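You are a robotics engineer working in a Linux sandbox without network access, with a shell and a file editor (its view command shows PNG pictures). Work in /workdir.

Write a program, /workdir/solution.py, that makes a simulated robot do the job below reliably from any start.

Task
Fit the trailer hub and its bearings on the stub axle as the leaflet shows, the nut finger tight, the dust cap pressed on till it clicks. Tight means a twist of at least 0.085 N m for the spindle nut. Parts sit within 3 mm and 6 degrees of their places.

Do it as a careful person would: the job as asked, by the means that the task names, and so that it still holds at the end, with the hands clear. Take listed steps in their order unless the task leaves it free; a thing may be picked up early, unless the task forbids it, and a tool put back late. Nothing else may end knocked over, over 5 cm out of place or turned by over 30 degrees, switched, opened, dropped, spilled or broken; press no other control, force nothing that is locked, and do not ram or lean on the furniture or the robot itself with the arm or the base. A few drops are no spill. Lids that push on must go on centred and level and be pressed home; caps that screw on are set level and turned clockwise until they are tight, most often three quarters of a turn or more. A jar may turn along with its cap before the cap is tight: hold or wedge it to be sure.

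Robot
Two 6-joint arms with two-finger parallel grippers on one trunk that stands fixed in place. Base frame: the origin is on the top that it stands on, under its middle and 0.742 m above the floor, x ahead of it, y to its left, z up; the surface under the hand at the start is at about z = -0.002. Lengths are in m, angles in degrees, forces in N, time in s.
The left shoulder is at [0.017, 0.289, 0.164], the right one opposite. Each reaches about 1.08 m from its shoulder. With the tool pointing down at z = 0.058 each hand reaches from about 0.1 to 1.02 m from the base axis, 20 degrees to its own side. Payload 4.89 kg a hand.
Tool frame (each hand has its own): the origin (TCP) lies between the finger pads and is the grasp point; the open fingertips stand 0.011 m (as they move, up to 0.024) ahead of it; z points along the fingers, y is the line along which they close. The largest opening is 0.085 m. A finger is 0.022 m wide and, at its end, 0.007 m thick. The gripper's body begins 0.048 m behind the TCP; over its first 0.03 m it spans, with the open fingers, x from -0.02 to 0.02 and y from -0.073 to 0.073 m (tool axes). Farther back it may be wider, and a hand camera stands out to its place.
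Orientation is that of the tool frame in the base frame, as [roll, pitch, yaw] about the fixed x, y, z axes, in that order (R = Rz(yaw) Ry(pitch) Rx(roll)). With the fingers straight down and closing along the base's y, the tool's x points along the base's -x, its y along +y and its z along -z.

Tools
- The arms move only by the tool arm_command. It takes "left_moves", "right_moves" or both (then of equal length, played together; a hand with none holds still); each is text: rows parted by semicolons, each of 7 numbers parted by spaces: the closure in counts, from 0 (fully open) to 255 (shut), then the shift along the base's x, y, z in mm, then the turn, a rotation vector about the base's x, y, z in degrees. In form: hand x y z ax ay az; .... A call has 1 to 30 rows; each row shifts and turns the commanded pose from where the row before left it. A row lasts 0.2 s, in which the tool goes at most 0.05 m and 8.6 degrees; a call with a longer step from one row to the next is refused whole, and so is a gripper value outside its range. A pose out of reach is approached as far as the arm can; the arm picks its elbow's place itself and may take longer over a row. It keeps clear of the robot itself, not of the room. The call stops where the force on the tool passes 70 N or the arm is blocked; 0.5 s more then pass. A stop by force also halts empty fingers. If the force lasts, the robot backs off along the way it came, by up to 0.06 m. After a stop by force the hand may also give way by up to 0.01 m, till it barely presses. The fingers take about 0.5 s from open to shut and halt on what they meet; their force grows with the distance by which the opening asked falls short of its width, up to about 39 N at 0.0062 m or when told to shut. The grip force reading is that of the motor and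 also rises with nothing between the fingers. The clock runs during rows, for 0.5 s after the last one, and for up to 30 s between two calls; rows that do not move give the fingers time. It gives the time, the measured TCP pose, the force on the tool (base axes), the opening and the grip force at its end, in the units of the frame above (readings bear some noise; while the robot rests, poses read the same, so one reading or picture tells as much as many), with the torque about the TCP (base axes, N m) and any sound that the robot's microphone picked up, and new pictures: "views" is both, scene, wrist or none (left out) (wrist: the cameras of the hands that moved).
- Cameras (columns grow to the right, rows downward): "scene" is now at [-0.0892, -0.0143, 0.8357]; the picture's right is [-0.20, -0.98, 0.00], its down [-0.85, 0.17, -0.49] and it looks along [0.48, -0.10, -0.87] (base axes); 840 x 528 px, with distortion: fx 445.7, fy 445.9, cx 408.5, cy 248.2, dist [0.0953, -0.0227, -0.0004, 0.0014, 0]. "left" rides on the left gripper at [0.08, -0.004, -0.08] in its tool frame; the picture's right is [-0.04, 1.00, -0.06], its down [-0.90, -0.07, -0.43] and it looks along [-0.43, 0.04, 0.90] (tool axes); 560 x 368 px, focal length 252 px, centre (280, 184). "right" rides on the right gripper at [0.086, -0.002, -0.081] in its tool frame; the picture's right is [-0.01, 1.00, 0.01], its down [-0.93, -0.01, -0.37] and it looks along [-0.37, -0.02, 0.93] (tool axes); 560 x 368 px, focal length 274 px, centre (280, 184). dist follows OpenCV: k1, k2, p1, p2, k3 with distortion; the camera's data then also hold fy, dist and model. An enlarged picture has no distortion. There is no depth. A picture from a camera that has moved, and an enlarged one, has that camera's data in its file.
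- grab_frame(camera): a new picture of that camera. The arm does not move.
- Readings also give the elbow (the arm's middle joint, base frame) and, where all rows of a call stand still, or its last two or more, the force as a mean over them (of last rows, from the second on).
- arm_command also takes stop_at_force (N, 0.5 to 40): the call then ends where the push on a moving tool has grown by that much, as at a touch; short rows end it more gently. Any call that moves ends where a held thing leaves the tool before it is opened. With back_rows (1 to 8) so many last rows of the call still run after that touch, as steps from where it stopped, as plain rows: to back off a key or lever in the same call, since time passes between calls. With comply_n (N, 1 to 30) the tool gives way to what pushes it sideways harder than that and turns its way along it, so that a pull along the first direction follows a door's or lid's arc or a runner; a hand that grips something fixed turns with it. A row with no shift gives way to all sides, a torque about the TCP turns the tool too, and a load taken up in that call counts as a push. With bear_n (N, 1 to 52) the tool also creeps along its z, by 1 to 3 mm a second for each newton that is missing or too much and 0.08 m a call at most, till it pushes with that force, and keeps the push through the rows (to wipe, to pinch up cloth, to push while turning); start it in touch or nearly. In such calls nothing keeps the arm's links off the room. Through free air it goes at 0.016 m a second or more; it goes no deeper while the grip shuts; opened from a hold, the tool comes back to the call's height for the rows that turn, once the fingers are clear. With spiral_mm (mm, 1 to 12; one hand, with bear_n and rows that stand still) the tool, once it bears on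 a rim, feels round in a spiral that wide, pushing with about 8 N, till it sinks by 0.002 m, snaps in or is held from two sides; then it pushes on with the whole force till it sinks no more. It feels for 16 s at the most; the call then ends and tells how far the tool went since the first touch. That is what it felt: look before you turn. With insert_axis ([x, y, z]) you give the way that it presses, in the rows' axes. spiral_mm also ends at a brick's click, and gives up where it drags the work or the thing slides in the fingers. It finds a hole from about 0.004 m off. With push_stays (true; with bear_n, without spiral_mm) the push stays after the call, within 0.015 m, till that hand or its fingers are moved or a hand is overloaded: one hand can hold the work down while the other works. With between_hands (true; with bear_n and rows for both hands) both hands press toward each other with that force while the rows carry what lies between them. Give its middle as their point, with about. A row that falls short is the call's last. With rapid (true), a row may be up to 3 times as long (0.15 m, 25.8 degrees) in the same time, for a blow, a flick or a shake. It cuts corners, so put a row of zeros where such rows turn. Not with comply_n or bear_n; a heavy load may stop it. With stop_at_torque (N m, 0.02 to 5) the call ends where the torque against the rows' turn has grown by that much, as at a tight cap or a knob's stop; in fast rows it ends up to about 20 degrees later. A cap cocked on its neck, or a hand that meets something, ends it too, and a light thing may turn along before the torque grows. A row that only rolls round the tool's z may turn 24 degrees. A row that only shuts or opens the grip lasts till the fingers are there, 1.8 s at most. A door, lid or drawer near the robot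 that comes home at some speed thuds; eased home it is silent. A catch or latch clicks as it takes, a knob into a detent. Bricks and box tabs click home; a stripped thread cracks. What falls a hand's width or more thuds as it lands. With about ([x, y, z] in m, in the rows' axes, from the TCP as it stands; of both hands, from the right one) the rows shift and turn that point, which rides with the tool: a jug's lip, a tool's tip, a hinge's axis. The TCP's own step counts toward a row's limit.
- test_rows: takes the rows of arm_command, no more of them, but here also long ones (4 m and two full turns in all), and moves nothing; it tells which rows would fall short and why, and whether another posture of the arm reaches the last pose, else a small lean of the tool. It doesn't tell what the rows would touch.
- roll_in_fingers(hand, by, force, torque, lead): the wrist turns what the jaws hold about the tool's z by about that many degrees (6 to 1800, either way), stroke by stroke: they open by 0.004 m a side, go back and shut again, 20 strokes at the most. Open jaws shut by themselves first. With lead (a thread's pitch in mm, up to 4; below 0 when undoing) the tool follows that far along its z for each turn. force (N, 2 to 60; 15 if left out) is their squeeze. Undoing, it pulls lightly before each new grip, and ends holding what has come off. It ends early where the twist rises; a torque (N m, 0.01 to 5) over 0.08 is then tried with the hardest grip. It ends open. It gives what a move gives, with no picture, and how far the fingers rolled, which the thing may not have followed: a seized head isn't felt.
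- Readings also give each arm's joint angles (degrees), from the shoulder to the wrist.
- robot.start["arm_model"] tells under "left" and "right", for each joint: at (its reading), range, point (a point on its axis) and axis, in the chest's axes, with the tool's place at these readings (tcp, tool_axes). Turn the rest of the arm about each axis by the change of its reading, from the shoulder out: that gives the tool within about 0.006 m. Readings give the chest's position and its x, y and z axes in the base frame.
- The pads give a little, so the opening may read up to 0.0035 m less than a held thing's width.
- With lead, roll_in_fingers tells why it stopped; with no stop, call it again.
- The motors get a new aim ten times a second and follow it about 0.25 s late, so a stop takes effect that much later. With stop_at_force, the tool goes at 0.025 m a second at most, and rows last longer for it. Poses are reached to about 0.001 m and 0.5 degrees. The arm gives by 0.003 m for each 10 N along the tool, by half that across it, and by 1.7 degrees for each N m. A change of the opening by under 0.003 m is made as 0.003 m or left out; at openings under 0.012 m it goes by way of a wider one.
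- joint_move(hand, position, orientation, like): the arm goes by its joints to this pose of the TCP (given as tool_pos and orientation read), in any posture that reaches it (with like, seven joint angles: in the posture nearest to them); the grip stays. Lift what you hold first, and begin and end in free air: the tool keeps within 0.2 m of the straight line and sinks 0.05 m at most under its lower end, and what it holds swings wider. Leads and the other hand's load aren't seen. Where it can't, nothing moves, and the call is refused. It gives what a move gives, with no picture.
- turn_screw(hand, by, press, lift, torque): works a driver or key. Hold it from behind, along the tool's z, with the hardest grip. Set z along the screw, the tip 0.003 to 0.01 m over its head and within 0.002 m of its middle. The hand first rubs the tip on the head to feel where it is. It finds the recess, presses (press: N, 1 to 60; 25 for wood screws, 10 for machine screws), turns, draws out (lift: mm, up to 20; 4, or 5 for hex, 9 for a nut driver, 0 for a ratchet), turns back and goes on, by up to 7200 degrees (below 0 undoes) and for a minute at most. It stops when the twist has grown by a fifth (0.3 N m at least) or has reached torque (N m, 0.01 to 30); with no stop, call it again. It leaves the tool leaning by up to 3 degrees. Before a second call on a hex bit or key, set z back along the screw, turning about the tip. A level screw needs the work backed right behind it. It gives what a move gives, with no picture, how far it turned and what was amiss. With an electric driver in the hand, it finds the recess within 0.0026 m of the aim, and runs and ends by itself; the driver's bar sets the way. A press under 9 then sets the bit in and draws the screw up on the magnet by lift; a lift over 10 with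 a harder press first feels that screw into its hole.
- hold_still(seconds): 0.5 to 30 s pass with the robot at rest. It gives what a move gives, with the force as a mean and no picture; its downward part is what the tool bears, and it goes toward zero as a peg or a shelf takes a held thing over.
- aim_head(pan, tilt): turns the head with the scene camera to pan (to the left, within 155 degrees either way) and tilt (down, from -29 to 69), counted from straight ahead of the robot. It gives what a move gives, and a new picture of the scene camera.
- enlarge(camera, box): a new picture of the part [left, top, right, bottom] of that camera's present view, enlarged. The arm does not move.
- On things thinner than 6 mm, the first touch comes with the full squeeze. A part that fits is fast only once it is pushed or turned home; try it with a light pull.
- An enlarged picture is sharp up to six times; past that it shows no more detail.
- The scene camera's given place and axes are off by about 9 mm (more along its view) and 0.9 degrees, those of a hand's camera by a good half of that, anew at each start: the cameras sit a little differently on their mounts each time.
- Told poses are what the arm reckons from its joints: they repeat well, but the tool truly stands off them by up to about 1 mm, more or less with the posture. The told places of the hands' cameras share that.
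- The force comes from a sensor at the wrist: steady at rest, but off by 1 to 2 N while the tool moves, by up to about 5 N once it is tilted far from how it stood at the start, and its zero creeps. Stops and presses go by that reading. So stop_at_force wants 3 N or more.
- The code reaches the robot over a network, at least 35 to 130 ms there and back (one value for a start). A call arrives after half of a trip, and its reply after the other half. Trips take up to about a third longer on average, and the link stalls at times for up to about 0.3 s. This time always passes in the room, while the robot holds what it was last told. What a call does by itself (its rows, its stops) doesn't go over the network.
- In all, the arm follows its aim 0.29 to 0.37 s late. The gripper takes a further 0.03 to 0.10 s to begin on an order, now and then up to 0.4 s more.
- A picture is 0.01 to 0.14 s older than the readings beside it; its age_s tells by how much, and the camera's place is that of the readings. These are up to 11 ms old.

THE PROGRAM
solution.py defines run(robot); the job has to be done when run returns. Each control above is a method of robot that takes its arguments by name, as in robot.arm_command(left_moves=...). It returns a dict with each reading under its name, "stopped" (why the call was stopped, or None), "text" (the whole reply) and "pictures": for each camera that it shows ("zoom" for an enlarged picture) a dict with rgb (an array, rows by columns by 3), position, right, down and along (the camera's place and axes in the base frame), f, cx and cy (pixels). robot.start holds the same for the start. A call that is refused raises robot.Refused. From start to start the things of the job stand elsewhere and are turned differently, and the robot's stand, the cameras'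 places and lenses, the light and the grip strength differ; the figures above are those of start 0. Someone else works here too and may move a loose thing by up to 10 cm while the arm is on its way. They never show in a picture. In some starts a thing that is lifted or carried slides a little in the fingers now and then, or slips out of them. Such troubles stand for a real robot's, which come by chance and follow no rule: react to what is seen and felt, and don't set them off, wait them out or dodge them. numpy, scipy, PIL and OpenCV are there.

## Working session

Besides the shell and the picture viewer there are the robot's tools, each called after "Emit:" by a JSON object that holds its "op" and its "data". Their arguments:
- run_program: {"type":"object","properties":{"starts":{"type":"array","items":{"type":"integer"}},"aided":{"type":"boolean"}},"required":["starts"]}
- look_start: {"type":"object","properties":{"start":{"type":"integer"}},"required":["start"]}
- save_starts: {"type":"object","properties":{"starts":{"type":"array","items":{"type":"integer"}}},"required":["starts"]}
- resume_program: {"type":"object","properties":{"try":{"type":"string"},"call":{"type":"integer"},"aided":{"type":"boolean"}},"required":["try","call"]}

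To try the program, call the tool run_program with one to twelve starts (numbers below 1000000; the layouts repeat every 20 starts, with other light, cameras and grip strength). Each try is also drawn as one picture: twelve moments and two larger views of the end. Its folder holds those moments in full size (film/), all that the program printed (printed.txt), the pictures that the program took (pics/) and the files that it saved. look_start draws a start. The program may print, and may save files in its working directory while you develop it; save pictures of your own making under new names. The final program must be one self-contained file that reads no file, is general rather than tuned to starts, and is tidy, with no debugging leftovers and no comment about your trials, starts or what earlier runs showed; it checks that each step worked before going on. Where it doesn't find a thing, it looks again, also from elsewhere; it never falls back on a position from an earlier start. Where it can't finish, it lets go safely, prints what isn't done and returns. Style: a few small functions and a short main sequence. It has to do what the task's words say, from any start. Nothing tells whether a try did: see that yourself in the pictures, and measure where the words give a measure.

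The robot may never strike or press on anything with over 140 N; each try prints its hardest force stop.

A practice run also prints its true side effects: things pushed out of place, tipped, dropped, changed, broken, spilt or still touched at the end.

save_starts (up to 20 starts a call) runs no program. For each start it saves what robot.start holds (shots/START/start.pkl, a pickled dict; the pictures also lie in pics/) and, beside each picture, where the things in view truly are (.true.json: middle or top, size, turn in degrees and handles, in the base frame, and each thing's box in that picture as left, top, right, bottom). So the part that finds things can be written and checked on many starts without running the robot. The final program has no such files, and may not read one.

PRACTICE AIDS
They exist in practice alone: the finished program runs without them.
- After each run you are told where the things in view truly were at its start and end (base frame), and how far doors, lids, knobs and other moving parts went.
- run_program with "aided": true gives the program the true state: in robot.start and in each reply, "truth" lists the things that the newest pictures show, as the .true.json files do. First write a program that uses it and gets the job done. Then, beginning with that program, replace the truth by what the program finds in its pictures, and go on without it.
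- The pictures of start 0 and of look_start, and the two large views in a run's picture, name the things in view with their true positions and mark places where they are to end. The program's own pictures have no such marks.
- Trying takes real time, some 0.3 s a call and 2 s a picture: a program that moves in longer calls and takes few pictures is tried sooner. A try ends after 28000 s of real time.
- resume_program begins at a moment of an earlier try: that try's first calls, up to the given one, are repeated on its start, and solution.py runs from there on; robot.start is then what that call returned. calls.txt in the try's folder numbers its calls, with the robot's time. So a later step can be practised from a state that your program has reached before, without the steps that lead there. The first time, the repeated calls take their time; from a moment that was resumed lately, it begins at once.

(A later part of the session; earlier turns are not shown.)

```bash
cd /workdir; cat dev/src/c_vision.py dev/src/d_arm.py
```

```text
# ---------------------------------------------------------------- pictures

BORDER = 100


def correction(values):
    """Pose from a shift in mm and a turn in degrees."""
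    return Pose(values[:3] * MM, turn(values[3:6]))


class View:
    """A picture together with the pose of its camera."""

    def __init__(self, picture, fix=Pose()):
        self.rgb, self.f = picture["rgb"], picture["f"]
        self.centre = np.array([picture["cx"], picture["cy"]]) - 0.5
        self.size = np.array(self.rgb.shape[1::-1])
        self.told = Pose(picture["position"], np.column_stack([picture[k] for k in ("right", "down", "along")]))
        self.pose = self.told @ fix
        self.hidden = lambda points: np.zeros(len(points), bool)
        self.responses = {}

    def project(self, points, pose=None):
        local = (pose or self.pose).inverse().place(points)
        return local[..., :2] / np.maximum(local[..., 2:], 1e-3) * self.f + self.centre

    def on_plane(self, pixel, z):
        ray = self.pose.R @ [*(pixel - self.centre), self.f]
        return self.pose.p + ray * (z - self.pose.p[2]) / ray[2]

    def pixel_size(self, point):
        return max((point - self.pose.p) @ self.pose.axis, 0.02) / self.f

    def shows(self, pixels):
        return np.all((pixels > 2) & (pixels < self.size - 3), axis=-1)

    def colours(self, points):
        return sample(self.smooth, self.project(points)) ** 2

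    @cached_property
    def smooth(self):
        return cv2.GaussianBlur(np.sqrt(self.rgb.astype(np.float32)), (0, 0), 1.0)

    @cached_property
    def slopes(self):
        return slopes(self.smooth)

    def response(self, shrink):
        """Per direction (eight in a half turn), how clearly the shrunken picture has an edge there."""
        if shrink not in self.responses:
            small = cv2.resize(self.smooth, None, fx=1 / shrink, fy=1 / shrink, interpolation=cv2.INTER_AREA)
            across, down, grain = slopes(small)
            xx, xy, yy = (across * across).sum(2), (across * down).sum(2), (down * down).sum(2)
            maps = [np.maximum((xx - yy) * np.cos(a) + 2 * xy * np.sin(a), 0) / (xx + yy + (5 * grain) ** 2)
                    for a in np.arange(8) * np.pi / 4]
            self.responses[shrink] = np.pad(np.float32(maps), ((0, 0), (BORDER, BORDER), (BORDER, BORDER)))
        return self.responses[shrink]

    def outline(self, shape, pose, every=1):
        """The edge points that nothing hides, their pixels and their normals in the picture."""
        own, tangents = shape.edges(pose.inverse().place(self.pose.p), every)
        points = pose.place(own)
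        pixels = self.project(points)
        along = unit(self.project(pose.place(own + 0.1 * MM * tangents)) - pixels)
        seen = ~self.hidden(points)
        return points[seen], pixels[seen], along[seen, ::-1] * [1, -1]


def sample(image, pixels):
    grid = np.asarray(pixels, np.float32)
    flat = grid.reshape(-1, grid.shape[-2], 2)
    values = cv2.remap(image, flat, None, cv2.INTER_LINEAR, borderMode=cv2.BORDER_CONSTANT)
    return values.reshape(grid.shape[:-1] + image.shape[2:])


def slopes(image):
    """Colour gradients across and down, and their usual size where there is no edge."""
    across, down = cv2.Sobel(image, -1, 1, 0) / 8, cv2.Sobel(image, -1, 0, 1) / 8
    grain = np.percentile(np.sqrt((across[::3, ::3] ** 2 + down[::3, ::3] ** 2).sum(2)), 40)
    return across, down, max(grain, 0.012)


def nearest_edges(view, pixels, normals, spread):
    """For each pixel, the distance along its normal to the edges near it, and how sure that is."""
    steps = np.arange(-np.ceil(2.5 * spread) - 1, np.ceil(2.5 * spread) + 2)
    lines = pixels[:, None] + normals[:, None] * steps[:, None]
    across, down, grain = view.slopes
    gx, gy = sample(across, lines), sample(down, lines)
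    nx, ny = normals[:, None, :1], normals[:, None, 1:]
    strength, askew = norm(gx * nx + gy * ny), norm(gx * ny - gy * nx)[:, 1:-1]
    before, peak, after = strength[:, :-2], strength[:, 1:-1], strength[:, 2:]
    offsets = steps[1:-1] + np.clip(0.5 * (after - before) / np.maximum(2 * peak - before - after, 1e-6), -1, 1)
    weights = (peak >= before) * (peak > after) * peak ** 2 / (peak ** 2 + (3 * askew) ** 2 + (3 * grain) ** 2)
    weights = weights ** 2 * np.exp(-0.5 * (offsets / spread) ** 2)
    return (weights * offsets).sum(1) / (weights.sum(1) + 1e-9), weights.max(1)


def by_direction(normals):
    """Weights that average over the edge points facing each of four ways; a score is the worst of these."""
    weights = (circle(1, 0, 8)[:4, :2] @ normals.T) ** 2
    return (weights / weights.sum(1, keepdims=True)).astype(np.float32)


def fit_pose(shape, pose, views, spreads=(1.6, 1.2, 0.9, 0.7, 0.5, 0.4, 0.3, 0.25, 0.25), rise=5.0, tip=5.0):
    """Draws pose onto the edges in the views. Returns it with the share of its edges that were found.

    spreads (mm) are the search widths of the rounds; rise (mm) and tip (degrees) say how readily the
    height and the tilt give way.
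    """
    stiffness = np.diag(1 / np.array([5 * MM, 5 * MM, rise * MM, *np.radians([tip, tip, 5])]) ** 2)
    found = []
    for spread in spreads:
        normal, pull, found = stiffness.copy(), np.zeros(6), []
        middle = shape.middle(pose)
        for view in views:
            points, pixels, normals = view.outline(shape, pose)
            if len(points) < 12:
                return pose, 0.0
            width = max(spread * MM / view.pixel_size(middle), 0.9)
            offsets, sure = nearest_edges(view, pixels, normals, width)
            sure *= view.shows(pixels)
            local = view.pose.inverse().place(points)
            gain = np.column_stack([normals, -(normals * local[:, :2]).sum(1) / local[:, 2]])
            gain = gain * view.f / local[:, 2:] @ view.pose.R.T
            jacobian = np.hstack([gain, np.cross(points - middle, gain)])
            normal += jacobian.T * sure @ jacobian / width ** 2
            pull += jacobian.T * sure @ offsets / width ** 2
            found.append((by_direction(normals) @ sure).min())
        step = np.linalg.solve(normal, pull)
        pose = shape.posed(middle + step[:3], turn(np.degrees(step[3:])) @ pose.R)
    return pose, float(np.mean(found))


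def slide(shape, pose, view, reach, grain=0.8 * MM):
    """Slides pose level, by up to reach, to where its outline suits the picture best: (score, pose)."""
    middle = shape.middle(pose)
    shrink = max(1, round(grain / view.pixel_size(middle)))
    span = min(int(reach / view.pixel_size(middle) / shrink) + 1, BORDER // 2 - 1)
    windows = sliding_window_view(view.response(shrink), (2 * span + 1, 2 * span + 1), axis=(1, 2))
    _, pixels, normals = view.outline(shape, pose, every=len(shape.points) // 200 + 1)
    if len(pixels) < 12:
        return 0.0, pose
    corners = np.clip((pixels + 0.5) // shrink + BORDER - span, 0, np.array(windows.shape[2:0:-1]) - 1).astype(int)
    directions = np.round(np.arctan2(normals[:, 1], normals[:, 0]) * 8 / np.pi).astype(int) % 8
    scores = np.tensordot(by_direction(normals), windows[directions, corners[:, 1], corners[:, 0]], 1)
    _, best, _, at = cv2.minMaxLoc(scores.min(0))
    target = view.on_plane(view.project(middle) + (np.array(at) - span) * shrink, middle[2])
    return best, pose.shifted(target - middle)


def best_fit(shape, guesses, views, reach, keep=4, **freedom):
    """Slides every guess over the last view and fits the most promising ones: (pose, score)."""
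    slid = sorted((slide(shape, guess, views[-1], reach) for guess in guesses), key=lambda hit: -hit[0])
    return max((fit_pose(shape, pose, views, **freedom) for _, pose in slid[:keep]), key=lambda fit: fit[1])


class Camera:
    """Takes enlarged pictures. fix is the correction of its mount; carrier() the pose of what it rides on."""

    def __init__(self, robot, name, carrier=Pose):
        self.robot, self.name, self.carrier, self.fix = robot, name, carrier, Pose()
        self.whole = View(robot.grab_frame(camera=name)["pictures"][name])
        self.mount = carrier().inverse() @ self.whole.told

    def look(self, point=None, radius=None):
        """A picture of what lies within radius of point, or of the whole field of view."""
        size = self.whole.size
        half = middle = size / 2
        if point is not None:
            self.whole.pose = self.carrier() @ self.mount @ self.fix
            half = size * np.clip(radius / self.whole.pixel_size(point) / size[1], 1 / 12, 1 / 2)
            middle = np.clip(self.whole.project(point), half, size - half)
        box = np.round([*(middle - half), *(middle + half)]).astype(int).tolist()
        return View(self.robot.enlarge(camera=self.name, box=box)["pictures"]["zoom"], self.fix)


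# ---------------------------------------------------------------- arms

OPENING = 85.3 * MM
PARK_HEIGHT = 0.34


def fingertip(width):
    """How far the fingertips stand ahead of the TCP at an opening; they swing on links."""
    return np.sqrt((57.5 * MM) ** 2 - (width / 2 - 5.7 * MM) ** 2) - 33 * MM


def hand_points(width):
    """Points on the fingers, the gripper's body, its camera and the wrist, in the tool frame."""
    fingers = [(x * MM, side * (width / 2 + y * MM), fingertip(width) - back * MM)
               for side in (-1, 1) for x in np.linspace(-11, 11, 5) for back in range(0, 61, 10)
               for y in np.linspace(0, 7 + 0.42 * back, 3 + back // 15)]
    body = [(x, y, -0.048) for x in np.linspace(-0.02, 0.02, 5) for y in np.linspace(-1, 1, 15) * (width / 2 + 0.032)]
    camera = [(x, y, -0.062) for x in np.linspace(0.06, 0.11, 5) for y in np.linspace(-0.045, 0.045, 8)]
    return np.vstack([fingers, body, camera, circle(0.045, -0.078, 24), circle(0.08, -0.22, 12), circle(0.15, -0.22, 24)])


class Arm:
    """One arm. aim is the pose last commanded, pose the one last measured."""

    def __init__(self, robot, side, reading):
        self.robot, self.side, self.closure = robot, side, 0
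        self.inward = 1 if side == "right" else -1
        model = reading["arm_model"][side]
        self.base = (np.array(model["point"][0]) + reading["chest position"]) * [1, 1, 0]
        self.wrist_offset = norm(np.subtract(model["point"][5], model["point"][4]))
        self.note(reading)
        self.aim = self.pose
        self.camera = Camera(robot, side, lambda: self.pose)
        self.axle = None

    def note(self, reply):
        def read(name):
            return np.array(reply[f"{self.side}_{name}"])

        self.pose = Pose(read("tool_pos"), Rotation.from_euler("xyz", read("orientation"), degrees=True).as_matrix())
        self.force, self.torque, self.width = read("force"), read("ft_torque"), float(read("width"))
        self.heard = reply.get("heard", "")
        return reply

    def heading(self, point):
        """Direction of the forearm with the tool at point: the middle of the wrist's range of yaw."""
        x, y, _ = point - self.base
        aside = np.arcsin(min(1, self.wrist_offset / np.hypot(x, y)))
        return np.degrees(np.arctan2(y, x) - self.inward * aside)

    def path(self, start, end, step=0.04, swing=False):
        """Poses one row apart, on a straight line or swinging round the arm's base."""
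        ends = []
        for pose in (start, end):
            x, y, z = pose.p - self.base
            heading = self.heading(pose.p)
            ends.append([*pose.p, np.hypot(x, y), np.degrees(np.arctan2(y, x)),
                         heading + wrap((pose @ OVER).yaw - heading), *lean_of(-pose.axis)])
        change = np.subtract(ends[1], ends[0])
        arc = np.radians(change[4]) * max(ends[0][3], ends[1][3])
        length = norm([arc, change[2], change[3]] if swing else change[:3])
        count = int(max(length / step, (abs(change[5]) + norm(change[6:])) / 8)) + 1
        return [downward(self.base + turn(UP * v[4]) @ [v[3], 0, v[2]] if swing else v[:3], v[5], v[6:])
                for v in np.linspace(*ends, count + 1)[1:]]

    def rows(self, poses):
        steps = [[*(b.p - a.p) / MM, *turn_of(b.R @ a.R.T)] for a, b in zip([self.aim, *poses], poses)]
        text = "; ".join(f"{self.closure} " + " ".join(f"{v:.4f}" for v in step) for step in steps)
        return {f"{self.side}_moves": text}

    def can_follow(self, poses):
        """Whether the arm gets through these poses, swinging from one to the next."""
        way = []
        for start, end in zip([self.aim, *poses], poses):
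            way += self.path(start, end, swing=True)[::-6][::-1]
        return "fall short" not in self.robot.test_rows(**self.rows(way))["text"]

    def follow(self, poses, **options):
        """Plays poses as rows. Returns whether a touch that was asked for ended them."""
        for start in range(0, len(poses), 30):
            batch = poses[start:start + 30]
            stopped = self.note(self.robot.arm_command(**self.rows(batch), **options))["stopped"]
            self.aim = self.pose if stopped else batch[-1]
            if stopped and "as much as was asked" in stopped:
                return True
            if stopped:
                raise Trouble(stopped)
        return False

    def off_aim(self):
        return norm(self.pose.p - self.aim.p) > 2.5 * MM or norm(turn_of(self.pose.R @ self.aim.R.T)) > 2

    def move(self, *poses, step=0.04, swing=False):
        """Goes through free air by way of these poses, and makes sure that it has arrived."""
        way = [row for start, end in zip([self.aim, *poses], poses) for row in self.path(start, end, step, swing)]
        self.follow(way + [poses[-1]] * 3)
        if self.off_aim():
            self.aim = self.pose
            self.follow(self.path(self.aim, poses[-1], 0.01) + [poses[-1]] * 3)
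        if self.off_aim():
            self.aim = self.pose
            raise Trouble(f"the {self.side} arm does not get there")

    def feel(self, end, force=4, step=1.5 * MM):
        """Goes slowly toward end until it touches something. Returns whether it did."""
        return self.follow(self.path(self.aim, end, step), stop_at_force=force)

    def travel(self, goal, relief, load=np.empty((0, 3)), lowest=0.0):
        """Swings over to goal, no higher than the hand and its load need to pass over the height map."""
        way = [self.aim, *self.path(self.aim, goal, 0.025, swing=True)]
        points, grown = np.vstack([hand_points(self.width), load]), cv2.dilate(relief, np.ones((13, 13), np.uint8))
        wanting = [(height_at(grown, pose.place(points)) - pose.place(points)[:, 2]).max() + pose.p[2] for pose in way]
        heights = np.maximum(ndimage.maximum_filter1d(wanting, 3) + 0.018, lowest)
        heights[[0, -1]] = np.maximum(heights[[0, -1]], [self.aim.p[2], goal.p[2]])
        heights = np.minimum(np.maximum.accumulate(heights), np.maximum.accumulate(heights[::-1])[::-1])
        self.move(*(pose.at_height(z) for pose, z in zip(way, heights)), goal, step=0.03)

    def jaws(self, width):
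        closure = int(np.clip(round(255 * (1 - width / OPENING)), 0, 255))
        if closure != self.closure:
            self.closure = closure
            self.follow([self.aim] * 3)

    def look(self, point=None, radius=None):
        """A picture by the hand's camera that knows what the fingers hide."""
        view, tool, width = self.camera.look(point, radius), self.pose.inverse(), self.width

        def hidden(points):
            x, y, z = np.linspace(tool.place(points), tool.place(view.pose.p), 16).T
            return ((abs(x) < 12 * MM) & (abs(y) > width / 2 - 0.5 * MM) & (z < fingertip(width) + MM)).any(1)

        view.hidden = hidden
        return view

    def park(self):
        """Swings the arm round behind its base, out of the way of the other arm and of the head's view."""
        spot = self.base + turn(UP * -138 * self.inward) @ [0.5, 0, PARK_HEIGHT]
        if norm(self.pose.p - spot) > 0.02:
            self.move(self.aim.at_height(max(self.aim.p[2], PARK_HEIGHT)))
            self.move(downward(spot, self.heading(spot)), swing=True)
```

```bash
cd /workdir; cat dev/src/e_bench.py dev/src/f_axle.py dev/src/g_finding.py
```

```text
# ---------------------------------------------------------------- the bench

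MAP_CELL = 2 * MM
MAP_CORNER = np.array([-0.14, -0.62])
MAP_POINTS = MAP_CORNER + np.moveaxis(np.mgrid[:480, :700], 0, -1) * MAP_CELL


def from_above(view, z):
    """The picture laid out on the map at height z, in units of the bench's own colour."""
    colours = view.colours(np.dstack([MAP_POINTS, np.full(MAP_POINTS.shape[:2], z)]))
    return colours / np.median(colours[90:330, 130:530], axis=(0, 1))


def patches(mask, trim):
    """The connected patches of a mask that survive trimming by so many cells."""
    kernel = np.ones((trim, trim), np.uint8)
    labels, count = ndimage.label(cv2.morphologyEx(ndimage.binary_fill_holes(mask).astype(np.uint8), cv2.MORPH_OPEN, kernel))
    return [labels == k + 1 for k in range(count)]


def rectangle(patch):
    """Middle, sides and yaw (within 45 degrees) of the smallest rectangle round a patch."""
    middle, sides, yaw = cv2.minAreaRect((MAP_POINTS[patch] / MM).astype(np.float32))
    sides = sides if abs(wrap(yaw, 180)) <= 45 else sides[::-1]
    return np.array(middle) * MM, np.array(sides) * MM, wrap(yaw, 90)


def blue_plates(view):
    """Rough poses of the blue squares with something in their middle, the likeliest first."""
    red, green, blue = np.moveaxis(from_above(view, PLATE_SIZE[2]), -1, 0)
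    mask = blue > 0.6 * (red + green) + 0.15
    boxes = [rectangle(patch) for patch in patches(mask, 3)]
    boxes.sort(key=lambda box: norm(box[1] - PLATE_SIZE[:2]))
    return [upright([*middle, 0], yaw) for middle, sides, yaw in boxes
            if min(sides) > 0.1 and mask[norm(MAP_POINTS - middle) < 0.04].mean() < 0.8]


# ---------------------------------------------------------------- the axle as a target for the cameras

AXLE_MARKS = np.vstack([AXLE_BOLTS, UP * AXLE_HEIGHT])
SIGHTINGS = [(0, 0, (0, 0, -0.19)), (90, 0, (0, 0, -0.07)), (30, 25, (-0.02, 0.05, -0.07)),
             (-30, -20, (0.03, -0.05, -0.07)), (-75, 0, (0, 0, -0.07)), (0, 0, (0, 0, -0.06))]
MARK_RADII = np.array([4.5] * 4 + [5.0] * 4 + [6.8]) * MM


def bright_spot(view, rim):
    """Pixel at the middle of the bright face expected inside the points rim; NaN if it is not there."""
    outline = view.project(rim)
    area = cv2.contourArea(outline.astype(np.float32))
    span = int(1.3 * np.sqrt(area))
    grid = np.round(outline.mean(0)) + np.moveaxis(np.mgrid[-span:span + 1, -span:span + 1], 0, -1)
    light = sample(view.smooth, grid)[..., :2].mean(2) ** 2
    core = norm(grid - outline.mean(0)) < 0.3 * np.sqrt(area)
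    face, ground = np.percentile(light[core], 70), np.median(light)
    labels, _ = ndimage.label(light > 0.6 * face + 0.4 * ground)
    spot = labels == np.bincount(labels[core], labels[core] > 0).argmax()
    if face < 1.15 * ground or not 0.65 < spot.sum() / area < 1.35 or not view.shows(grid[spot]).all():
        return np.full(2, np.nan)
    return grid[spot].mean(0)


def axle_marks(view, guess):
    """Pixels of the bolt heads and of the tip of the bare axle."""
    guesses = [Pose(view.pose.p + (guess.p - view.pose.p) * far, guess.R @ turn(UP * yaw))
               for far in np.arange(0.88, 1.13, 0.03) for yaw in (-3, 0, 3)]
    pose, score = best_fit(Shape("axle"), guesses, [view], 0.04)
    marks = np.array([bright_spot(view, pose.place(mark + circle(r))) for mark, r in zip(AXLE_MARKS, MARK_RADII)])
    return marks if score > 0.2 and np.isfinite(marks[:, 0]).sum() >= 4 else marks * np.nan


def adjust(views, marks, axle, scale=None, tip_height=np.nan):
    """Solves for the camera's correction and, unless the scale is given, for the axle's pose and size."""

    def unpack(x):
        return correction(x), upright(axle.p + x[6:9] * MM, axle.yaw + x[9]), (scale or 1) + x[10] / 100

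    def misfit(x):
        fix, pose, size = unpack(x)
        points = pose.place(AXLE_MARKS * size)
        errors = np.ravel([(view.project(points, view.told @ fix) - seen) * view.pixel_size(axle.p) / (0.2 * MM)
                           for view, seen in zip(views, marks)])
        errors = np.append(errors, (points[-1, 2] - tip_height) / (0.1 * MM))
        return np.concatenate([errors[np.isfinite(errors)], x[:3] / 8, x[3:6] / 0.8, x[6:] / (1e-3 if scale else 1e3)])

    if np.isfinite(marks).any(axis=(1, 2)).mean() < 0.6:
        raise Trouble("the stub axle was not recognised")
    solution = least_squares(misfit, np.zeros(11))
    solution = least_squares(misfit, solution.x, loss="soft_l1")
    if np.median(abs(solution.fun)) > 2.5:
        raise Trouble("the views of the stub axle do not agree")
    return unpack(solution.x)


def touch_down(arm, width, start, end):
    """Lowers the fingertips round the axle from height start toward end. Returns where they touch."""
    arm.jaws(width)
    arm.move(over_axle(arm, start + fingertip(width)))
    arm.feel(over_axle(arm, end + fingertip(width)), step=MM)
    arm.follow([arm.aim.shifted(-UP * 1.5 * MM)] * 3)
    return fingertip_height(arm)


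def over_axle(arm, height):
    return downward(arm.axle.place(UP * height), arm.heading(arm.axle.p))


def fingertip_height(arm):
    return arm.pose.p[2] - fingertip(arm.width) - arm.axle.p[2]


def calibrate(arm, rough):
    """Looks at the axle from several sides and touches its tip. Returns the kit's scale."""
    arm.axle, views = rough, []
    arm.move(over_axle(arm, PARK_HEIGHT), swing=True)
    for yaw, pitch, offset in SIGHTINGS:
        pose = over_axle(arm, AXLE_HEIGHT) @ Pose(R=turn(UP * yaw) @ turn([0, pitch, 0])) @ Pose(offset)
        if arm.can_follow([pose]):
            arm.move(pose, swing=True)
            views.append(arm.camera.look(rough.p + UP * 0.02, 0.125))
    marks = [axle_marks(view, rough) for view in views]
    _, arm.axle, scale = adjust(views, marks, rough)
    tip = arm.axle.p[2] + touch_down(arm, 0, AXLE_HEIGHT * scale + 8 * MM, AXLE_HEIGHT * scale - 8 * MM)
    arm.move(arm.aim.shifted(UP * 0.05))
    arm.jaws(OPENING)
    arm.camera.fix, arm.axle, scale = adjust(views, marks, rough, tip_height=tip)
    return scale


# ---------------------------------------------------------------- finding the parts

def white_box(white, size, yaws):
    """Where a rectangle of this size best covers a white area and leaves its surroundings free."""
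    cells = np.moveaxis(np.mgrid[-130:131, -130:131], 0, -1) * MAP_CELL
    fits = []
    for yaw in yaws:
        beyond = (abs(cells @ turn(UP * yaw)[:2, :2]) - np.divide(size, 2)).max(2)
        inside, border = beyond < 0, (beyond >= 0) & (beyond < 12 * MM)
        match = cv2.filter2D(white, -1, inside / inside.sum() - border / border.sum(), borderType=cv2.BORDER_REPLICATE)
        fits.append((match.max(), yaw, *MAP_POINTS.reshape(-1, 2)[match.argmax()]))
    _, yaw, x, y = max(fits)
    return upright([x, y, 0], yaw)


def slab(near, far, half_width, z):
    return np.array([[near, -half_width, z], [far, -half_width, z], [far, half_width, z], [near, half_width, z]])


def map_cells(points):
    cells = np.round((points[..., :2] - MAP_CORNER) / MAP_CELL).astype(np.int32)
    return np.clip(cells, 0, np.array(MAP_POINTS.shape[:2], np.int32) - 1)


def height_at(relief, points):
    cells = map_cells(points)
    return relief[cells[..., 0], cells[..., 1]]


def raised(relief, loops):
    """The height map with everything inside each loop raised to that loop's height."""
    tops = np.full_like(relief, -1)
    for loop in sorted(loops, key=lambda points: points[:, 2].max()):
        cv2.fillConvexPoly(tops, cv2.convexHull(map_cells(loop)[:, ::-1].copy()), float(loop[:, 2].max()))
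    return np.maximum(relief, tops)


def round_spots(view):
    """Pixels round which edges run in all directions."""
    size = view.pixel_size(view.on_plane(view.size / 2, 0))
    shrink = max(1, round(0.8 * MM / size))
    blur, maps = 12 * MM / size / shrink, view.response(shrink)[:, BORDER:-BORDER, BORDER:-BORDER]
    density = np.sort([cv2.GaussianBlur(edges, (0, 0), blur) for edges in maps], axis=0)[:4].mean(0)
    peaks = (density == ndimage.maximum_filter(density, int(2 * blur) + 1)) & (density > 1.3 * np.median(density))
    return (np.argwhere(peaks)[:, ::-1] + 0.5) * shrink - 0.5


def distinct_spots(views):
    """The round spots of all views as (view, pixel), each from the view that has it nearest its middle."""
    spots = [(view, pixel) for view in views for pixel in round_spots(view)]
    kept, places = [], []
    for view, pixel in sorted(spots, key=lambda spot: abs(spot[1] / spot[0].size - 0.5).max()):
        place = view.on_plane(pixel, 0)
        if all(norm(place - other) > 0.012 for other in places):
            kept.append((view, pixel))
            places.append(place)
    return kept


def attitudes(name, tilts):
    """Ways for a part to lie: leaning by each of the tilts to each side, and turned where that shows."""
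    spins = {"nut": range(0, 60, 15), "hub": range(0, 90, 10)}.get(name, [0])
    return [turn(UP * side) @ turn([0, tilt, 0]) @ turn(UP * spin)
            for tilt in tilts if tilt <= 90 or name not in REVERSIBLE
            for side in range(0, 360, 360 if tilt % 180 == 0 else 20 if 45 < tilt < 135 else 45)
            for spin in (spins if tilt % 180 == 0 else spins[::len(spins) // 3 + 1])]


def colours_suit(shape, pose, view):
    """The retainer alone is brass, and the washer is dark."""
    points, middle = view.outline(shape, pose)[0], shape.middle(pose)
    colours = view.colours(np.vstack([middle + (points - middle) * inward for inward in (0.85, 0.95)]))
    brass = np.mean((colours[:, 0] - colours[:, 2]) / (colours.sum(1) + 30) > 0.2) > 0.33
    face = shape.height * (pose.axis @ (view.pose.p - middle) > 0)
    dark = np.median(view.colours(pose.place(circle(0.76 * shape.radius, face)))) < 110
    return brass == (shape.name == "retainer") and (dark or shape.name != "washer")


REVERSIBLE = ("washer", "nut")
TILTS = (0, 12, 24, 78, 90, 102, 156, 168, 180)
TRAY_SIZE = (0.166, 0.206)
POST = np.array([-0.04, 0.06, 0])


class Bench:
    """What stands where: the fixed things as a height map, and the parts' poses as last seen."""

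    def __init__(self, view, axle, scale):
        self.axle, self.scale, self.z = axle, scale, axle.p[2]
        self.shapes = {name: Shape(name, scale) for name in SECTIONS}
        self.poses, self.tumbled = {"axle": axle}, set()
        white = ndimage.binary_fill_holes(from_above(view, self.z + 4 * MM).min(2) > 1.5).astype(np.float32)
        tray = white_box(white, TRAY_SIZE, [axle.yaw]).at_height(self.z)
        white[MAP_POINTS[..., 0] < axle.p[0] + 0.1] = 0
        self.leaflet = white_box(white, (0.12, 0.42), range(-20, 21, 2)).at_height(self.z) @ Pose([-0.06, 0, 0])
        loops = [tray.place(slab(-0.083, 0.083, 0.103, 8 * MM)), tray.place(POST + circle(12 * MM, 18 * MM))]
        loops += [self.leaflet.place(slab(z / 2 - 0.005, 0.2, 0.23, z)) for z in np.arange(0.01, 0.31, 0.01)]
        self.ground = raised(np.full(MAP_POINTS.shape[:2], self.z, np.float32), loops)

    def relief(self, without=()):
        return raised(self.ground, [pose.place(loop) for name, pose in self.poses.items() if name not in without
                                    for loop in self.shapes[name].loops])

    def on_leaflet(self, point):
        x, y, _ = self.leaflet.inverse().place(point)
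        return x > 0 and abs(y) < 0.21 + 0.3 * x

    def resting(self, shape, R, view, pixel, relief):
        """The pose with attitude R whose middle is seen at pixel and that rests on what lies there."""
        ray = np.linspace(view.on_plane(pixel, self.z + 0.1), view.on_plane(pixel, self.z), 51)
        below = -((shape.points - UP * shape.height / 2) @ R[2]).min()
        return shape.posed(ray[np.argmax(ray[:, 2] - below <= height_at(relief, ray))], R)

    def recognise(self, name, view, pixel, reach, relief, tilts=TILTS, **freedom):
        """The best fit of a part, lying any way up, near pixel: (pose, score)."""
        shape = self.shapes[name]
        guesses = [self.resting(shape, R, view, pixel, relief) for R in attitudes(name, tilts)]
        pose, score = best_fit(shape, guesses, [view], reach, **freedom)
        return pose, score if score > 0 and colours_suit(shape, pose, view) else 0.0

    def sightings(self, name, spots, relief):
        """Fits of a part at the few spots that promise most."""
        tilts = TILTS if name in self.tumbled else TILTS[:3]
        shape, lies = self.shapes[name], attitudes(name, tilts[::2])
        hits = []
        for view, pixel in spots:
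            slid = (slide(shape, self.resting(shape, R, view, pixel, relief), view, 0.012 + shape.radius / 3, 1.5 * MM)
                    for R in lies)
            score, pose = max(slid, key=first)
            hits.append((score, view, view.project(shape.middle(pose))))
        return [self.recognise(name, view, pixel, 0.008, relief, tilts, keep=2, rise=0.3)
                for _, view, pixel in sorted(hits, key=first)[-6:]]

    def survey(self, names, views, ruled_out=()):
        """Finds the named parts anew. ruled_out lists (name, place) pairs that proved wrong from close by."""
        relief = self.relief(without=names)
        spots = [spot for spot in distinct_spots(views) if not self.on_leaflet(spot[0].on_plane(spot[1], 0.02))]
        finds = [(score, name, pose) for name in names for pose, score in self.sightings(name, spots, relief)]
        found = {}
        for score, name, pose in sorted(finds, key=lambda find: -find[0]):
            taken = [self.shapes[other].middle(found[other]) for other in found]
            taken += [place for other, place in ruled_out if other == name]
            if score > 0.3 and name not in found and all(norm(self.shapes[name].middle(pose) - place) > 0.022 for place in taken):
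                found[name] = pose
        self.poses.update(found)
        self.finds = finds
        return found
```

```bash
cd /workdir; cat dev/src/h_job.py; cat dev/spy.py dev/devtools.py dev/load.py dev/mont.py dev/resume.py dev/build.sh
```

```text
# ---------------------------------------------------------------- handling the parts

# In the leaflet's order, in mm at nominal size. grip: width across the fingers; tips: how far above its
# underside the fingertips go; entered: height of its underside once it is well on; seat: that height
# when it is home; top and span: height of the face that the fingertips then press on, and their opening.
Step = namedtuple("Step", "grip tips entered seat top span")
STEPS = {
    "large bearing": Step(46, 2.5, 70, 45, 61, None),
    "hub": Step(56, 25, 51, 46, 102, 38),
    "small bearing": Step(40.5, 3, 108, 91, 107, 23),
    "washer": Step(37, 1, 124, 107, 111, 23),
    "nut": Step(27, 2.5, 124, 111.5, 124.5, 22),
    "retainer": Step(36, 2, 119, 116, 127, 26),
    "cap": Step(52, 12, 104, 94, 140.5, 0),
}
FINGER_GAP = 11 * MM
HOVER = 0.06
NUT_TORQUE = 0.12
NUT_PITCH = 1.5
MOST_FORCE = 52


def step_of(name, scale):
    return Step(*((value or 0) * MM * scale for value in STEPS[name]))


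def grips(shape, pose):
    """The tool poses in which the fingers can close across the part."""
    step = step_of(shape.name, shape.scale)
    period = {"nut": 60, "hub": 90}.get(shape.name, 15)
    first_yaw = 30 if shape.name == "nut" else 0
    return [pose @ downward(UP * (step.tips + fingertip(step.grip)), yaw) for yaw in range(first_yaw, 360, period)]


def backed(pose, distance=HOVER):
    return pose.shifted(-pose.axis * distance)


def best_grip(arm, bench, name):
    """The grip within the arm's reach that leaves the hand most room; None if there is none."""
    shape, relief = bench.shapes[name], bench.relief(without=[name])
    margins = [cv2.dilate(relief, cv2.getStructuringElement(cv2.MORPH_ELLIPSE, (k, k))) for k in (1, 3, 5, 9, 13)]
    hand = hand_points(step_of(name, bench.scale).grip + FINGER_GAP)

    def cost(grip):
        points = np.vstack([grip.place(hand), backed(grip).place(hand)])
        crowding = sum(np.clip(height_at(margin, points) - points[:, 2] - MM, 0, 5 * MM).max() for margin in margins)
        return crowding / MM + abs(wrap((grip @ OVER).yaw - arm.heading(grip.p))) / 60

    for grip in sorted(grips(shape, bench.poses[name]), key=cost):
        if arm.can_follow([backed(grip).at_height(arm.aim.p[2]), backed(grip), grip]):
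            return grip
    return None


class Fitter:
    """The robot at the bench."""

    def __init__(self, robot):
        self.robot = robot
        self.arms = [Arm(robot, side, robot.start) for side in ("left", "right")]
        self.head = self.bench = None
        self.ruled_out = []

    def park(self, but=None):
        for arm in self.arms:
            if arm is not but:
                arm.park()

    def get_bearings(self):
        """Finds the axle and corrects all three cameras against it."""
        self.park()
        self.robot.aim_head(pan=5, tilt=64)
        self.head = Camera(self.robot, "scene")
        rough = blue_plates(self.head.look())[0]
        for arm in self.arms:
            scale = calibrate(arm, rough)
            arm.park()
            rough = arm.axle
        view = self.head.look(rough.p + UP * 0.05, 0.13)
        self.head.fix = adjust([view], [axle_marks(view, rough)], rough, scale)[0]
        self.bench = Bench(self.head.look(), rough, scale)

    def search(self, name):
        """Surveys the bench for this part and those that follow it."""
        names = list(STEPS)[list(STEPS).index(name):]
        self.park()
        views = [self.head.look(np.array([x, y, 0]), 0.17) for x in (0.05, 0.3, 0.56) for y in (-0.28, 0.07, 0.42)]
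        if name not in self.bench.survey(names, views, self.ruled_out):
            self.bench.tumbled.add(name)
            raise Trouble("it was not found")

    def go_to(self, name):
        """Brings the better placed hand over the part, ready to grip."""
        place = self.bench.poses[name].p
        for arm in sorted(self.arms, key=lambda arm: abs(norm(place - arm.base) - 0.55)):
            self.park(but=arm)
            grip = best_grip(arm, self.bench, name)
            if grip:
                self.arm = arm
                arm.jaws(step_of(name, self.bench.scale).grip + FINGER_GAP)
                arm.travel(backed(grip), self.bench.relief(), lowest=0.25)
                return
        raise Trouble("it is out of reach")

    def inspect(self, name):
        """Takes a close look at the part under the hand."""
        bench, shape = self.bench, self.bench.shapes[name]
        middle = shape.middle(bench.poses[name])
        view = self.arm.look(middle, shape.radius + 0.016)
        pose, score = bench.recognise(name, view, view.project(middle), 0.015, bench.relief(without=[name]))
        if score < 0.4:
            self.ruled_out.append((name, middle))
            raise Trouble("it is not where it was seen")
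        bench.poses[name] = pose

    def pick(self, name):
        """Grips the part. Returns its pose in the tool frame."""
        if name not in self.bench.poses:
            self.search(name)
        self.go_to(name)
        self.inspect(name)
        arm, grip = self.arm, best_grip(self.arm, self.bench, name)
        if not grip:
            raise Trouble("it is out of reach")
        arm.travel(backed(grip), self.bench.relief())
        arm.feel(backed(grip, -10 * MM if name == "washer" else 0), step=2 * MM)
        if (grip.p - arm.pose.p) @ grip.axis > 3 * MM:
            raise Trouble("the fingers met something beside it")
        arm.jaws(0)
        if abs(arm.width - step_of(name, self.bench.scale).grip) > 5 * MM:
            raise Trouble("the fingers did not close on it")
        self.ruled_out.clear()
        self.bench.tumbled.add(name)
        return arm.pose.inverse() @ self.bench.poses.pop(name)

    def carrying_pose(self, name, held, height):
        """The tool pose that holds the part upright over the axle with its underside at height."""
        axle = self.arm.axle
        yaw = (over_axle(self.arm, height) @ held).yaw
        if name == "hub":
            yaw += wrap(axle.yaw - yaw, 90)
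        return upright(axle.place(UP * height), yaw) @ held.inverse()

    def check_hold(self, name, held):
        """Sees how the part sits in the fingers now, since it may have slid."""
        arm, shape = self.arm, self.bench.shapes[name]
        middle = shape.middle(held)
        view = arm.look(arm.pose.place(middle), shape.radius + 0.012)
        guesses = [arm.pose @ shape.posed(middle + UP * sunk * MM, turn([0, swung, 0]) @ held.R)
                   for sunk in (0, 5, 10) for swung in range(-16, 17, 8)]
        pose, score = best_fit(shape, guesses, [view], 0.008)
        return arm.pose.inverse() @ pose

    def thread_on(self, name, held):
        """Carries the part to the axle, slides it on and lets go."""
        arm, bench = self.arm, self.bench
        step, tip = step_of(name, bench.scale), AXLE_HEIGHT * bench.scale
        arm.travel(self.carrying_pose(name, held, tip + 0.018), bench.relief(), held.place(bench.shapes[name].points[::5]))
        held = self.check_hold(name, held)
        arm.move(self.carrying_pose(name, held, tip + 0.005))
        home = self.carrying_pose(name, held, step.seat - 2 * MM)
        for _ in range(3):
            arm.feel(home, force=5)
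            if (arm.pose @ held).p[2] - arm.axle.p[2] < step.entered:
                break
            pressed = arm.aim.shifted(-UP * 2.5 * MM) @ held
            arm.follow([pressed @ Pose(R=turn(UP * yaw)) @ held.inverse() for yaw in (0, 8, 16, 8, 0, -8, -16, -8, 0, 0)])
        else:
            raise Trouble("it does not slide onto the axle")
        self.let_go()

    def let_go(self):
        arm = self.arm
        arm.jaws(arm.width + FINGER_GAP)
        arm.move(arm.aim.at_height(max(arm.aim.p[2], 0.19)), step=0.015)

    def press_home(self, name, most_force):
        """Presses on the part with the fingertips until it is felt to be at its height."""
        arm, step = self.arm, step_of(name, self.bench.scale)
        touch_down(arm, step.span, step.top + step.entered - step.seat + 4 * MM, step.top - 3 * MM)
        while fingertip_height(arm) > step.top + 0.5 * MM and arm.force[2] < most_force:
            arm.follow([arm.aim.shifted(-UP * 2.5 * MM)] * 3)
        proud = fingertip_height(arm) - step.top
        arm.move(over_axle(arm, 0.19), step=0.015)
        if abs(proud) > 1.8 * MM:
            raise Trouble(f"it is {proud / MM:.1f} mm off its seat")

    def run_nut_down(self):
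        arm, step = self.arm, step_of("nut", self.bench.scale)
        for _ in range(6):
            top = touch_down(arm, step.span, AXLE_HEIGHT * self.bench.scale + 6 * MM, step.top - 3 * MM)
            arm.move(arm.aim.shifted(UP * 5 * MM))
            arm.jaws(step.grip + 0.015)
            arm.move(over_axle(arm, top - 9 * MM + fingertip(step.grip)), step=0.005)
            reply = arm.note(self.robot.roll_in_fingers(hand=arm.side, by=900, force=15, torque=NUT_TORQUE, lead=NUT_PITCH))
            arm.aim, arm.closure = arm.pose, round(255 * (1 - arm.width / OPENING))
            arm.move(arm.aim.shifted(UP * 0.035))
            if reply["stopped"]:
                return
        raise Trouble("the nut does not come tight")

    def finish(self, name):
        if name == "nut":
            self.run_nut_down()
        if name != "large bearing":
            self.press_home(name, MOST_FORCE if name in ("small bearing", "cap") else 20)

    def fit(self, name):
        for _ in range(5):
            try:
                self.thread_on(name, self.pick(name))
                self.finish(name)
                self.bench.poses[name] = self.bench.axle.shifted(UP * step_of(name, self.bench.scale).seat)
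                return
            except Trouble as trouble:
                print(f"{name}: {trouble}")
                self.bench.poses.pop(name, None)
                self.let_go()
        raise Trouble(f"the {name} could not be fitted")


def run(robot):
    fitter = Fitter(robot)
    try:
        fitter.get_bearings()
        for name in STEPS:
            fitter.fit(name)
    except Trouble as trouble:
        print(f"Not finished: {trouble}")
    fitter.park()
# development wrapper: logs calls, compares with truth when there is one
import traceback
_run=run; SPY=None; BRIEF=[]
def f1(v): return '['+' '.join('%.1f'%x for x in v)+']'
def terr(n,P,sh):
    t=SPY.truth.get(n)
    if not t: return 't%.0f'%P.tilt
    return f1((sh.middle(P)-t['centre'])/MM)+' t%.1f/%d'%(P.tilt,t['tilt'])+(' y%.1f'%wrap(P.yaw-t['yaw'],60 if n=='nut' else 90) if n in('nut','hub') else '')
def hook(owner,name,after=None):
    g=globals(); f=g[name] if owner is None else getattr(owner,name)
    def w(*a,**k):
        old=SPY.tag
        if owner is not None: SPY.tag=name+':'+','.join(x for x in a if isinstance(x,str)); SPY.say('>',SPY.tag)
        t=time.process_time()
        try: r=f(*a,**k)
        except Trouble as e: SPY.say('TROUBLE',name,e); raise
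        finally: SPY.tag=old
        if after: SPY.say('<',name,'cpu%.1f'%(time.process_time()-t),after(r,*a))
        return r
    if owner is None: g[name]=w
    else: setattr(owner,name,w)
STATE={}
def _bf(r,sh,*a):
    return f'{SPY.tag} {sh.name} {r[1]:.2f} '+terr(sh.name,r[0],sh)
_best=best_fit
def best_fit(sh,*a,**k):
    r=_best(sh,*a,**k)
    if not SPY.tag.startswith('survey'): SPY.say('fit',_bf(r,sh))
    return r
def _cal(r,arm,*a):
    STATE[arm.side]=(arm.camera.fix.p,arm.camera.fix.R,arm.axle.p,arm.axle.R,r)
    return f'{arm.side} {f1(arm.axle.p/MM)} yaw {arm.axle.yaw:.1f} s {r:.4f} true '+str([(t['size'][0]/0.124,t['foot_top_z'][0]) for n,t in SPY.truth.items() if n=='hub'])
def _gb(r,F):
    STATE['scene']=(F.head.fix.p,F.head.fix.R,F.bench.axle.p,F.bench.axle.R,F.bench.scale); pickle.dump(STATE,open('cal.pkl','wb')); return f1(F.bench.leaflet.p/MM)
hook(None,'calibrate',_cal); hook(Fitter,'get_bearings',_gb)
hook(None,'touch_down',lambda r,arm,*a:'%.1f'%(r/MM/(STATE['scene'][4] if 'scene' in STATE else 1)))
hook(Bench,'survey',lambda r,B,*a:' | '.join(n[:3]+' %.2f '%max(f[0] for f in B.finds if f[2] is P)+terr(n,P,B.shapes[n]) for n,P in r.items()))
for n in [n for n,v in vars(Fitter).items() if callable(v) and n not in('__init__','get_bearings','park','carrying_pose')]:
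    hook(Fitter,n,(lambda r,F,*a:'held '+f1(r.p/MM)+f1(lean_of(-r.axis)[:2])) if n in('pick','check_hold') else None)
def run(robot):
    global SPY
    SPY=Spy(robot); t=time.time()
    try: _run(SPY)
    except Exception: print(traceback.format_exc()[-600:])
    print('real %.0f s'%(time.time()-t)); save()
import pickle, time
np.set_printoptions(precision=4,suppress=True,linewidth=170)
SH={'dust cap':'cap','large taper bearing':'large bearing','nut retainer':'retainer','small taper bearing':'small bearing','spindle nut':'nut','thrust washer':'washer','trailer hub':'hub'}
def tru(r): return {SH.get(t['name'],t['name']):t for t in r.get('truth',[])}
LOG=[]
def extra(r): return [l for l in r['text'].split('\n') if not l.startswith(('left_','right_','left joints','right joints','chest','head','time_s'))]
class Spy:
    """records every call"""
    def __init__(s,robot): s.r=robot; s.start=robot.start; s.Refused=robot.Refused; s.tag=''; s.truth=tru(robot.start); s.last=robot.start; s.n=0; s.f=open('trace.txt','w')
    def __getattr__(s,name):
        def call(**k):
            r=getattr(s.r,name)(**k); s.truth.update(tru(r)); s.n+=1
            if 'time_s' in r: s.last=r
            for c,p in r.get('pictures',{}).items():
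                LOG.append(dict(n=s.n,tag=s.tag,camera=k.get('camera','scene'),file=f'{s.n:03d}_{c}.png',pic={a:b for a,b in p.items() if a!='rgb'},truth=tru(r),reading={a:b for a,b in s.last.items() if a.startswith(('left_','right_'))}))
            side='left' if 'left_moves' in k or k.get('hand')=='left' else 'right' if 'right_moves' in k or k.get('hand')=='right' else getattr(s,'__dict__').get('side','left')
            s.__dict__['side']=side
            o={a:b for a,b in k.items() if not a.endswith('_moves')}
            m=k.get(side+'_moves')
            if m:
                a=np.array([[float(x) for x in row.split()] for row in m.split(';')]); m=f'{side[0]} n{len(a)} g{a[-1,0]:.0f} {np.round(a[:,1:].sum(0),1).tolist()}'
            st=' '.join(str(r[side+'_'+x]) for x in ('tool_pos','orientation','force','ft_torque','width')) if side+'_tool_pos' in r else ''
            s.f.write(f"{s.n} {r.get('time_s','')} {name} {m or ''} {o or ''} -> {st} {r['stopped'] or ''} {extra(r) if name not in ('enlarge','grab_frame') and extra(r) else ''}\n"); s.f.flush()
            return r
        return call
    def say(s,*a):
        t=' '.join(str(x) for x in a); s.f.write('# '+t+'\n'); s.f.flush()
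def save(): pickle.dump(LOG,open('log.pkl','wb'))
import glob,json,os,sys
exec(''.join(open(f).read() for f in sorted(glob.glob('/workdir/dev/src/*.py'))+['/workdir/dev/devtools.py']))
from mont import mont
def rundir(n): return n if str(n).startswith('/') else sorted(glob.glob('/workdir/runs/*'))[-1] if n in('-',-1) else glob.glob(f'/workdir/runs/{int(n):03d}_*')[0]
def picture(f):
    p={k:(np.array(v) if isinstance(v,list) else v) for k,v in json.load(open(f[:-4]+'.json')).items()}; p['rgb']=cv2.imread(f)[:,:,::-1].copy(); return p
def log(n):
    d=rundir(n); L=pickle.load(open(d+'/log.pkl','rb'))
    fs=sorted((f for f in glob.glob(d+'/pics/*.png') if '/000_' not in f),key=lambda f:int(os.path.basename(f).split('_')[0]))[-len(L):]
    for l,f in zip(L,fs): l['file']=f
    return L
def view(l,fix=Pose()): return View(dict(l['pic'],rgb=cv2.imread(l['file'])[:,:,::-1].copy()),fix)
def draw(v,items,text=''):
    im=v.rgb[:,:,::-1].copy()
    for sh,pose in items:
        for u in v.outline(sh,pose)[1]: cv2.circle(im,tuple(np.round(u*16).astype(int)),10,(0,0,255),-1,cv2.LINE_AA,4)
    cv2.putText(im,text,(5,20),0,0.6,(0,255,255),2)
    return im
def runs(*ns): return [d for n in ns for d in sorted(glob.glob(f'/workdir/runs/{n:03d}_*'),key=lambda d:int(d.split('start')[1]))]
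def cal(d):
    C=pickle.load(open(d+'/cal.pkl','rb'))
    return {k:(Pose(v[0],v[1]),Pose(v[2],v[3]),v[4]) for k,v in C.items()}
import sys,glob,cv2,numpy as np
def mont(ims,out,cols=3,w=560):
    h=int(w*368/560)
    ims=[cv2.resize(i,(w,h),interpolation=cv2.INTER_AREA) if i.shape[:2]!=(h,w) else i for i in ims]
    while len(ims)%cols: ims.append(np.zeros_like(ims[0]))
    cv2.imwrite(out,np.vstack([np.hstack(ims[i:i+cols]) for i in range(0,len(ims),cols)]))
def last(k=-1): return sorted(glob.glob('/workdir/runs/*'))[k]
if __name__=='__main__':
    run=last() if sys.argv[1]=='-' else glob.glob(f'/workdir/runs/{int(sys.argv[1]):03d}_*')[0]
    f=[x for x in sorted(glob.glob(run+'/pics/*.png')) if '/000_' not in x]
    f=eval('f['+sys.argv[2]+']') if ':' in sys.argv[2] else [x for x in f if int(x.split('/')[-1][:3]) in eval('['+sys.argv[2]+']')]
    ims=[]
    for x in f:
        i=cv2.imread(x); cv2.putText(i,x.split('/')[-1][:-4],(5,20),0,0.7,(0,255,255),2); ims.append(i)
    mont(ims,'/workdir/dev/a.png',int(sys.argv[3]) if len(sys.argv)>3 else 3,int(sys.argv[4]) if len(sys.argv)>4 else 560)
MODEL={'left': {'point': [[0.06, 0.42, 0.0], [0.0169, 0.2889, 0.0], [0.0169, 0.2889, 0.0], [0.0285, 0.423, 0.4239], [0.3946, 0.3025, 0.4954], [0.3549, 0.1819, 0.4954], [0.45, 0.1505, 0.3955]]}, 'right': {'point': [[0.06, -0.42, 0.0], [0.0292, -0.2855, 0.0], [0.0292, -0.2855, 0.0], [0.0824, -0.4077, 0.4243], [0.4645, -0.3202, 0.4214], [0.4362, -0.1964, 0.4214], [0.5337, -0.174, 0.3214]]}}
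def resumed(robot,side='left',closure=255):
    a=Arm(robot,side,dict(robot.start,arm_model=MODEL)); a.closure=closure; return a
cd /workdir/dev; cat src/*.py devtools.py spy.py "$@" > ../solution.py; python3 -m pyflakes ../solution.py 2>/dev/null | grep -v redefin; python3 -c "import ast;ast.parse(open('/workdir/solution.py').read())"
```

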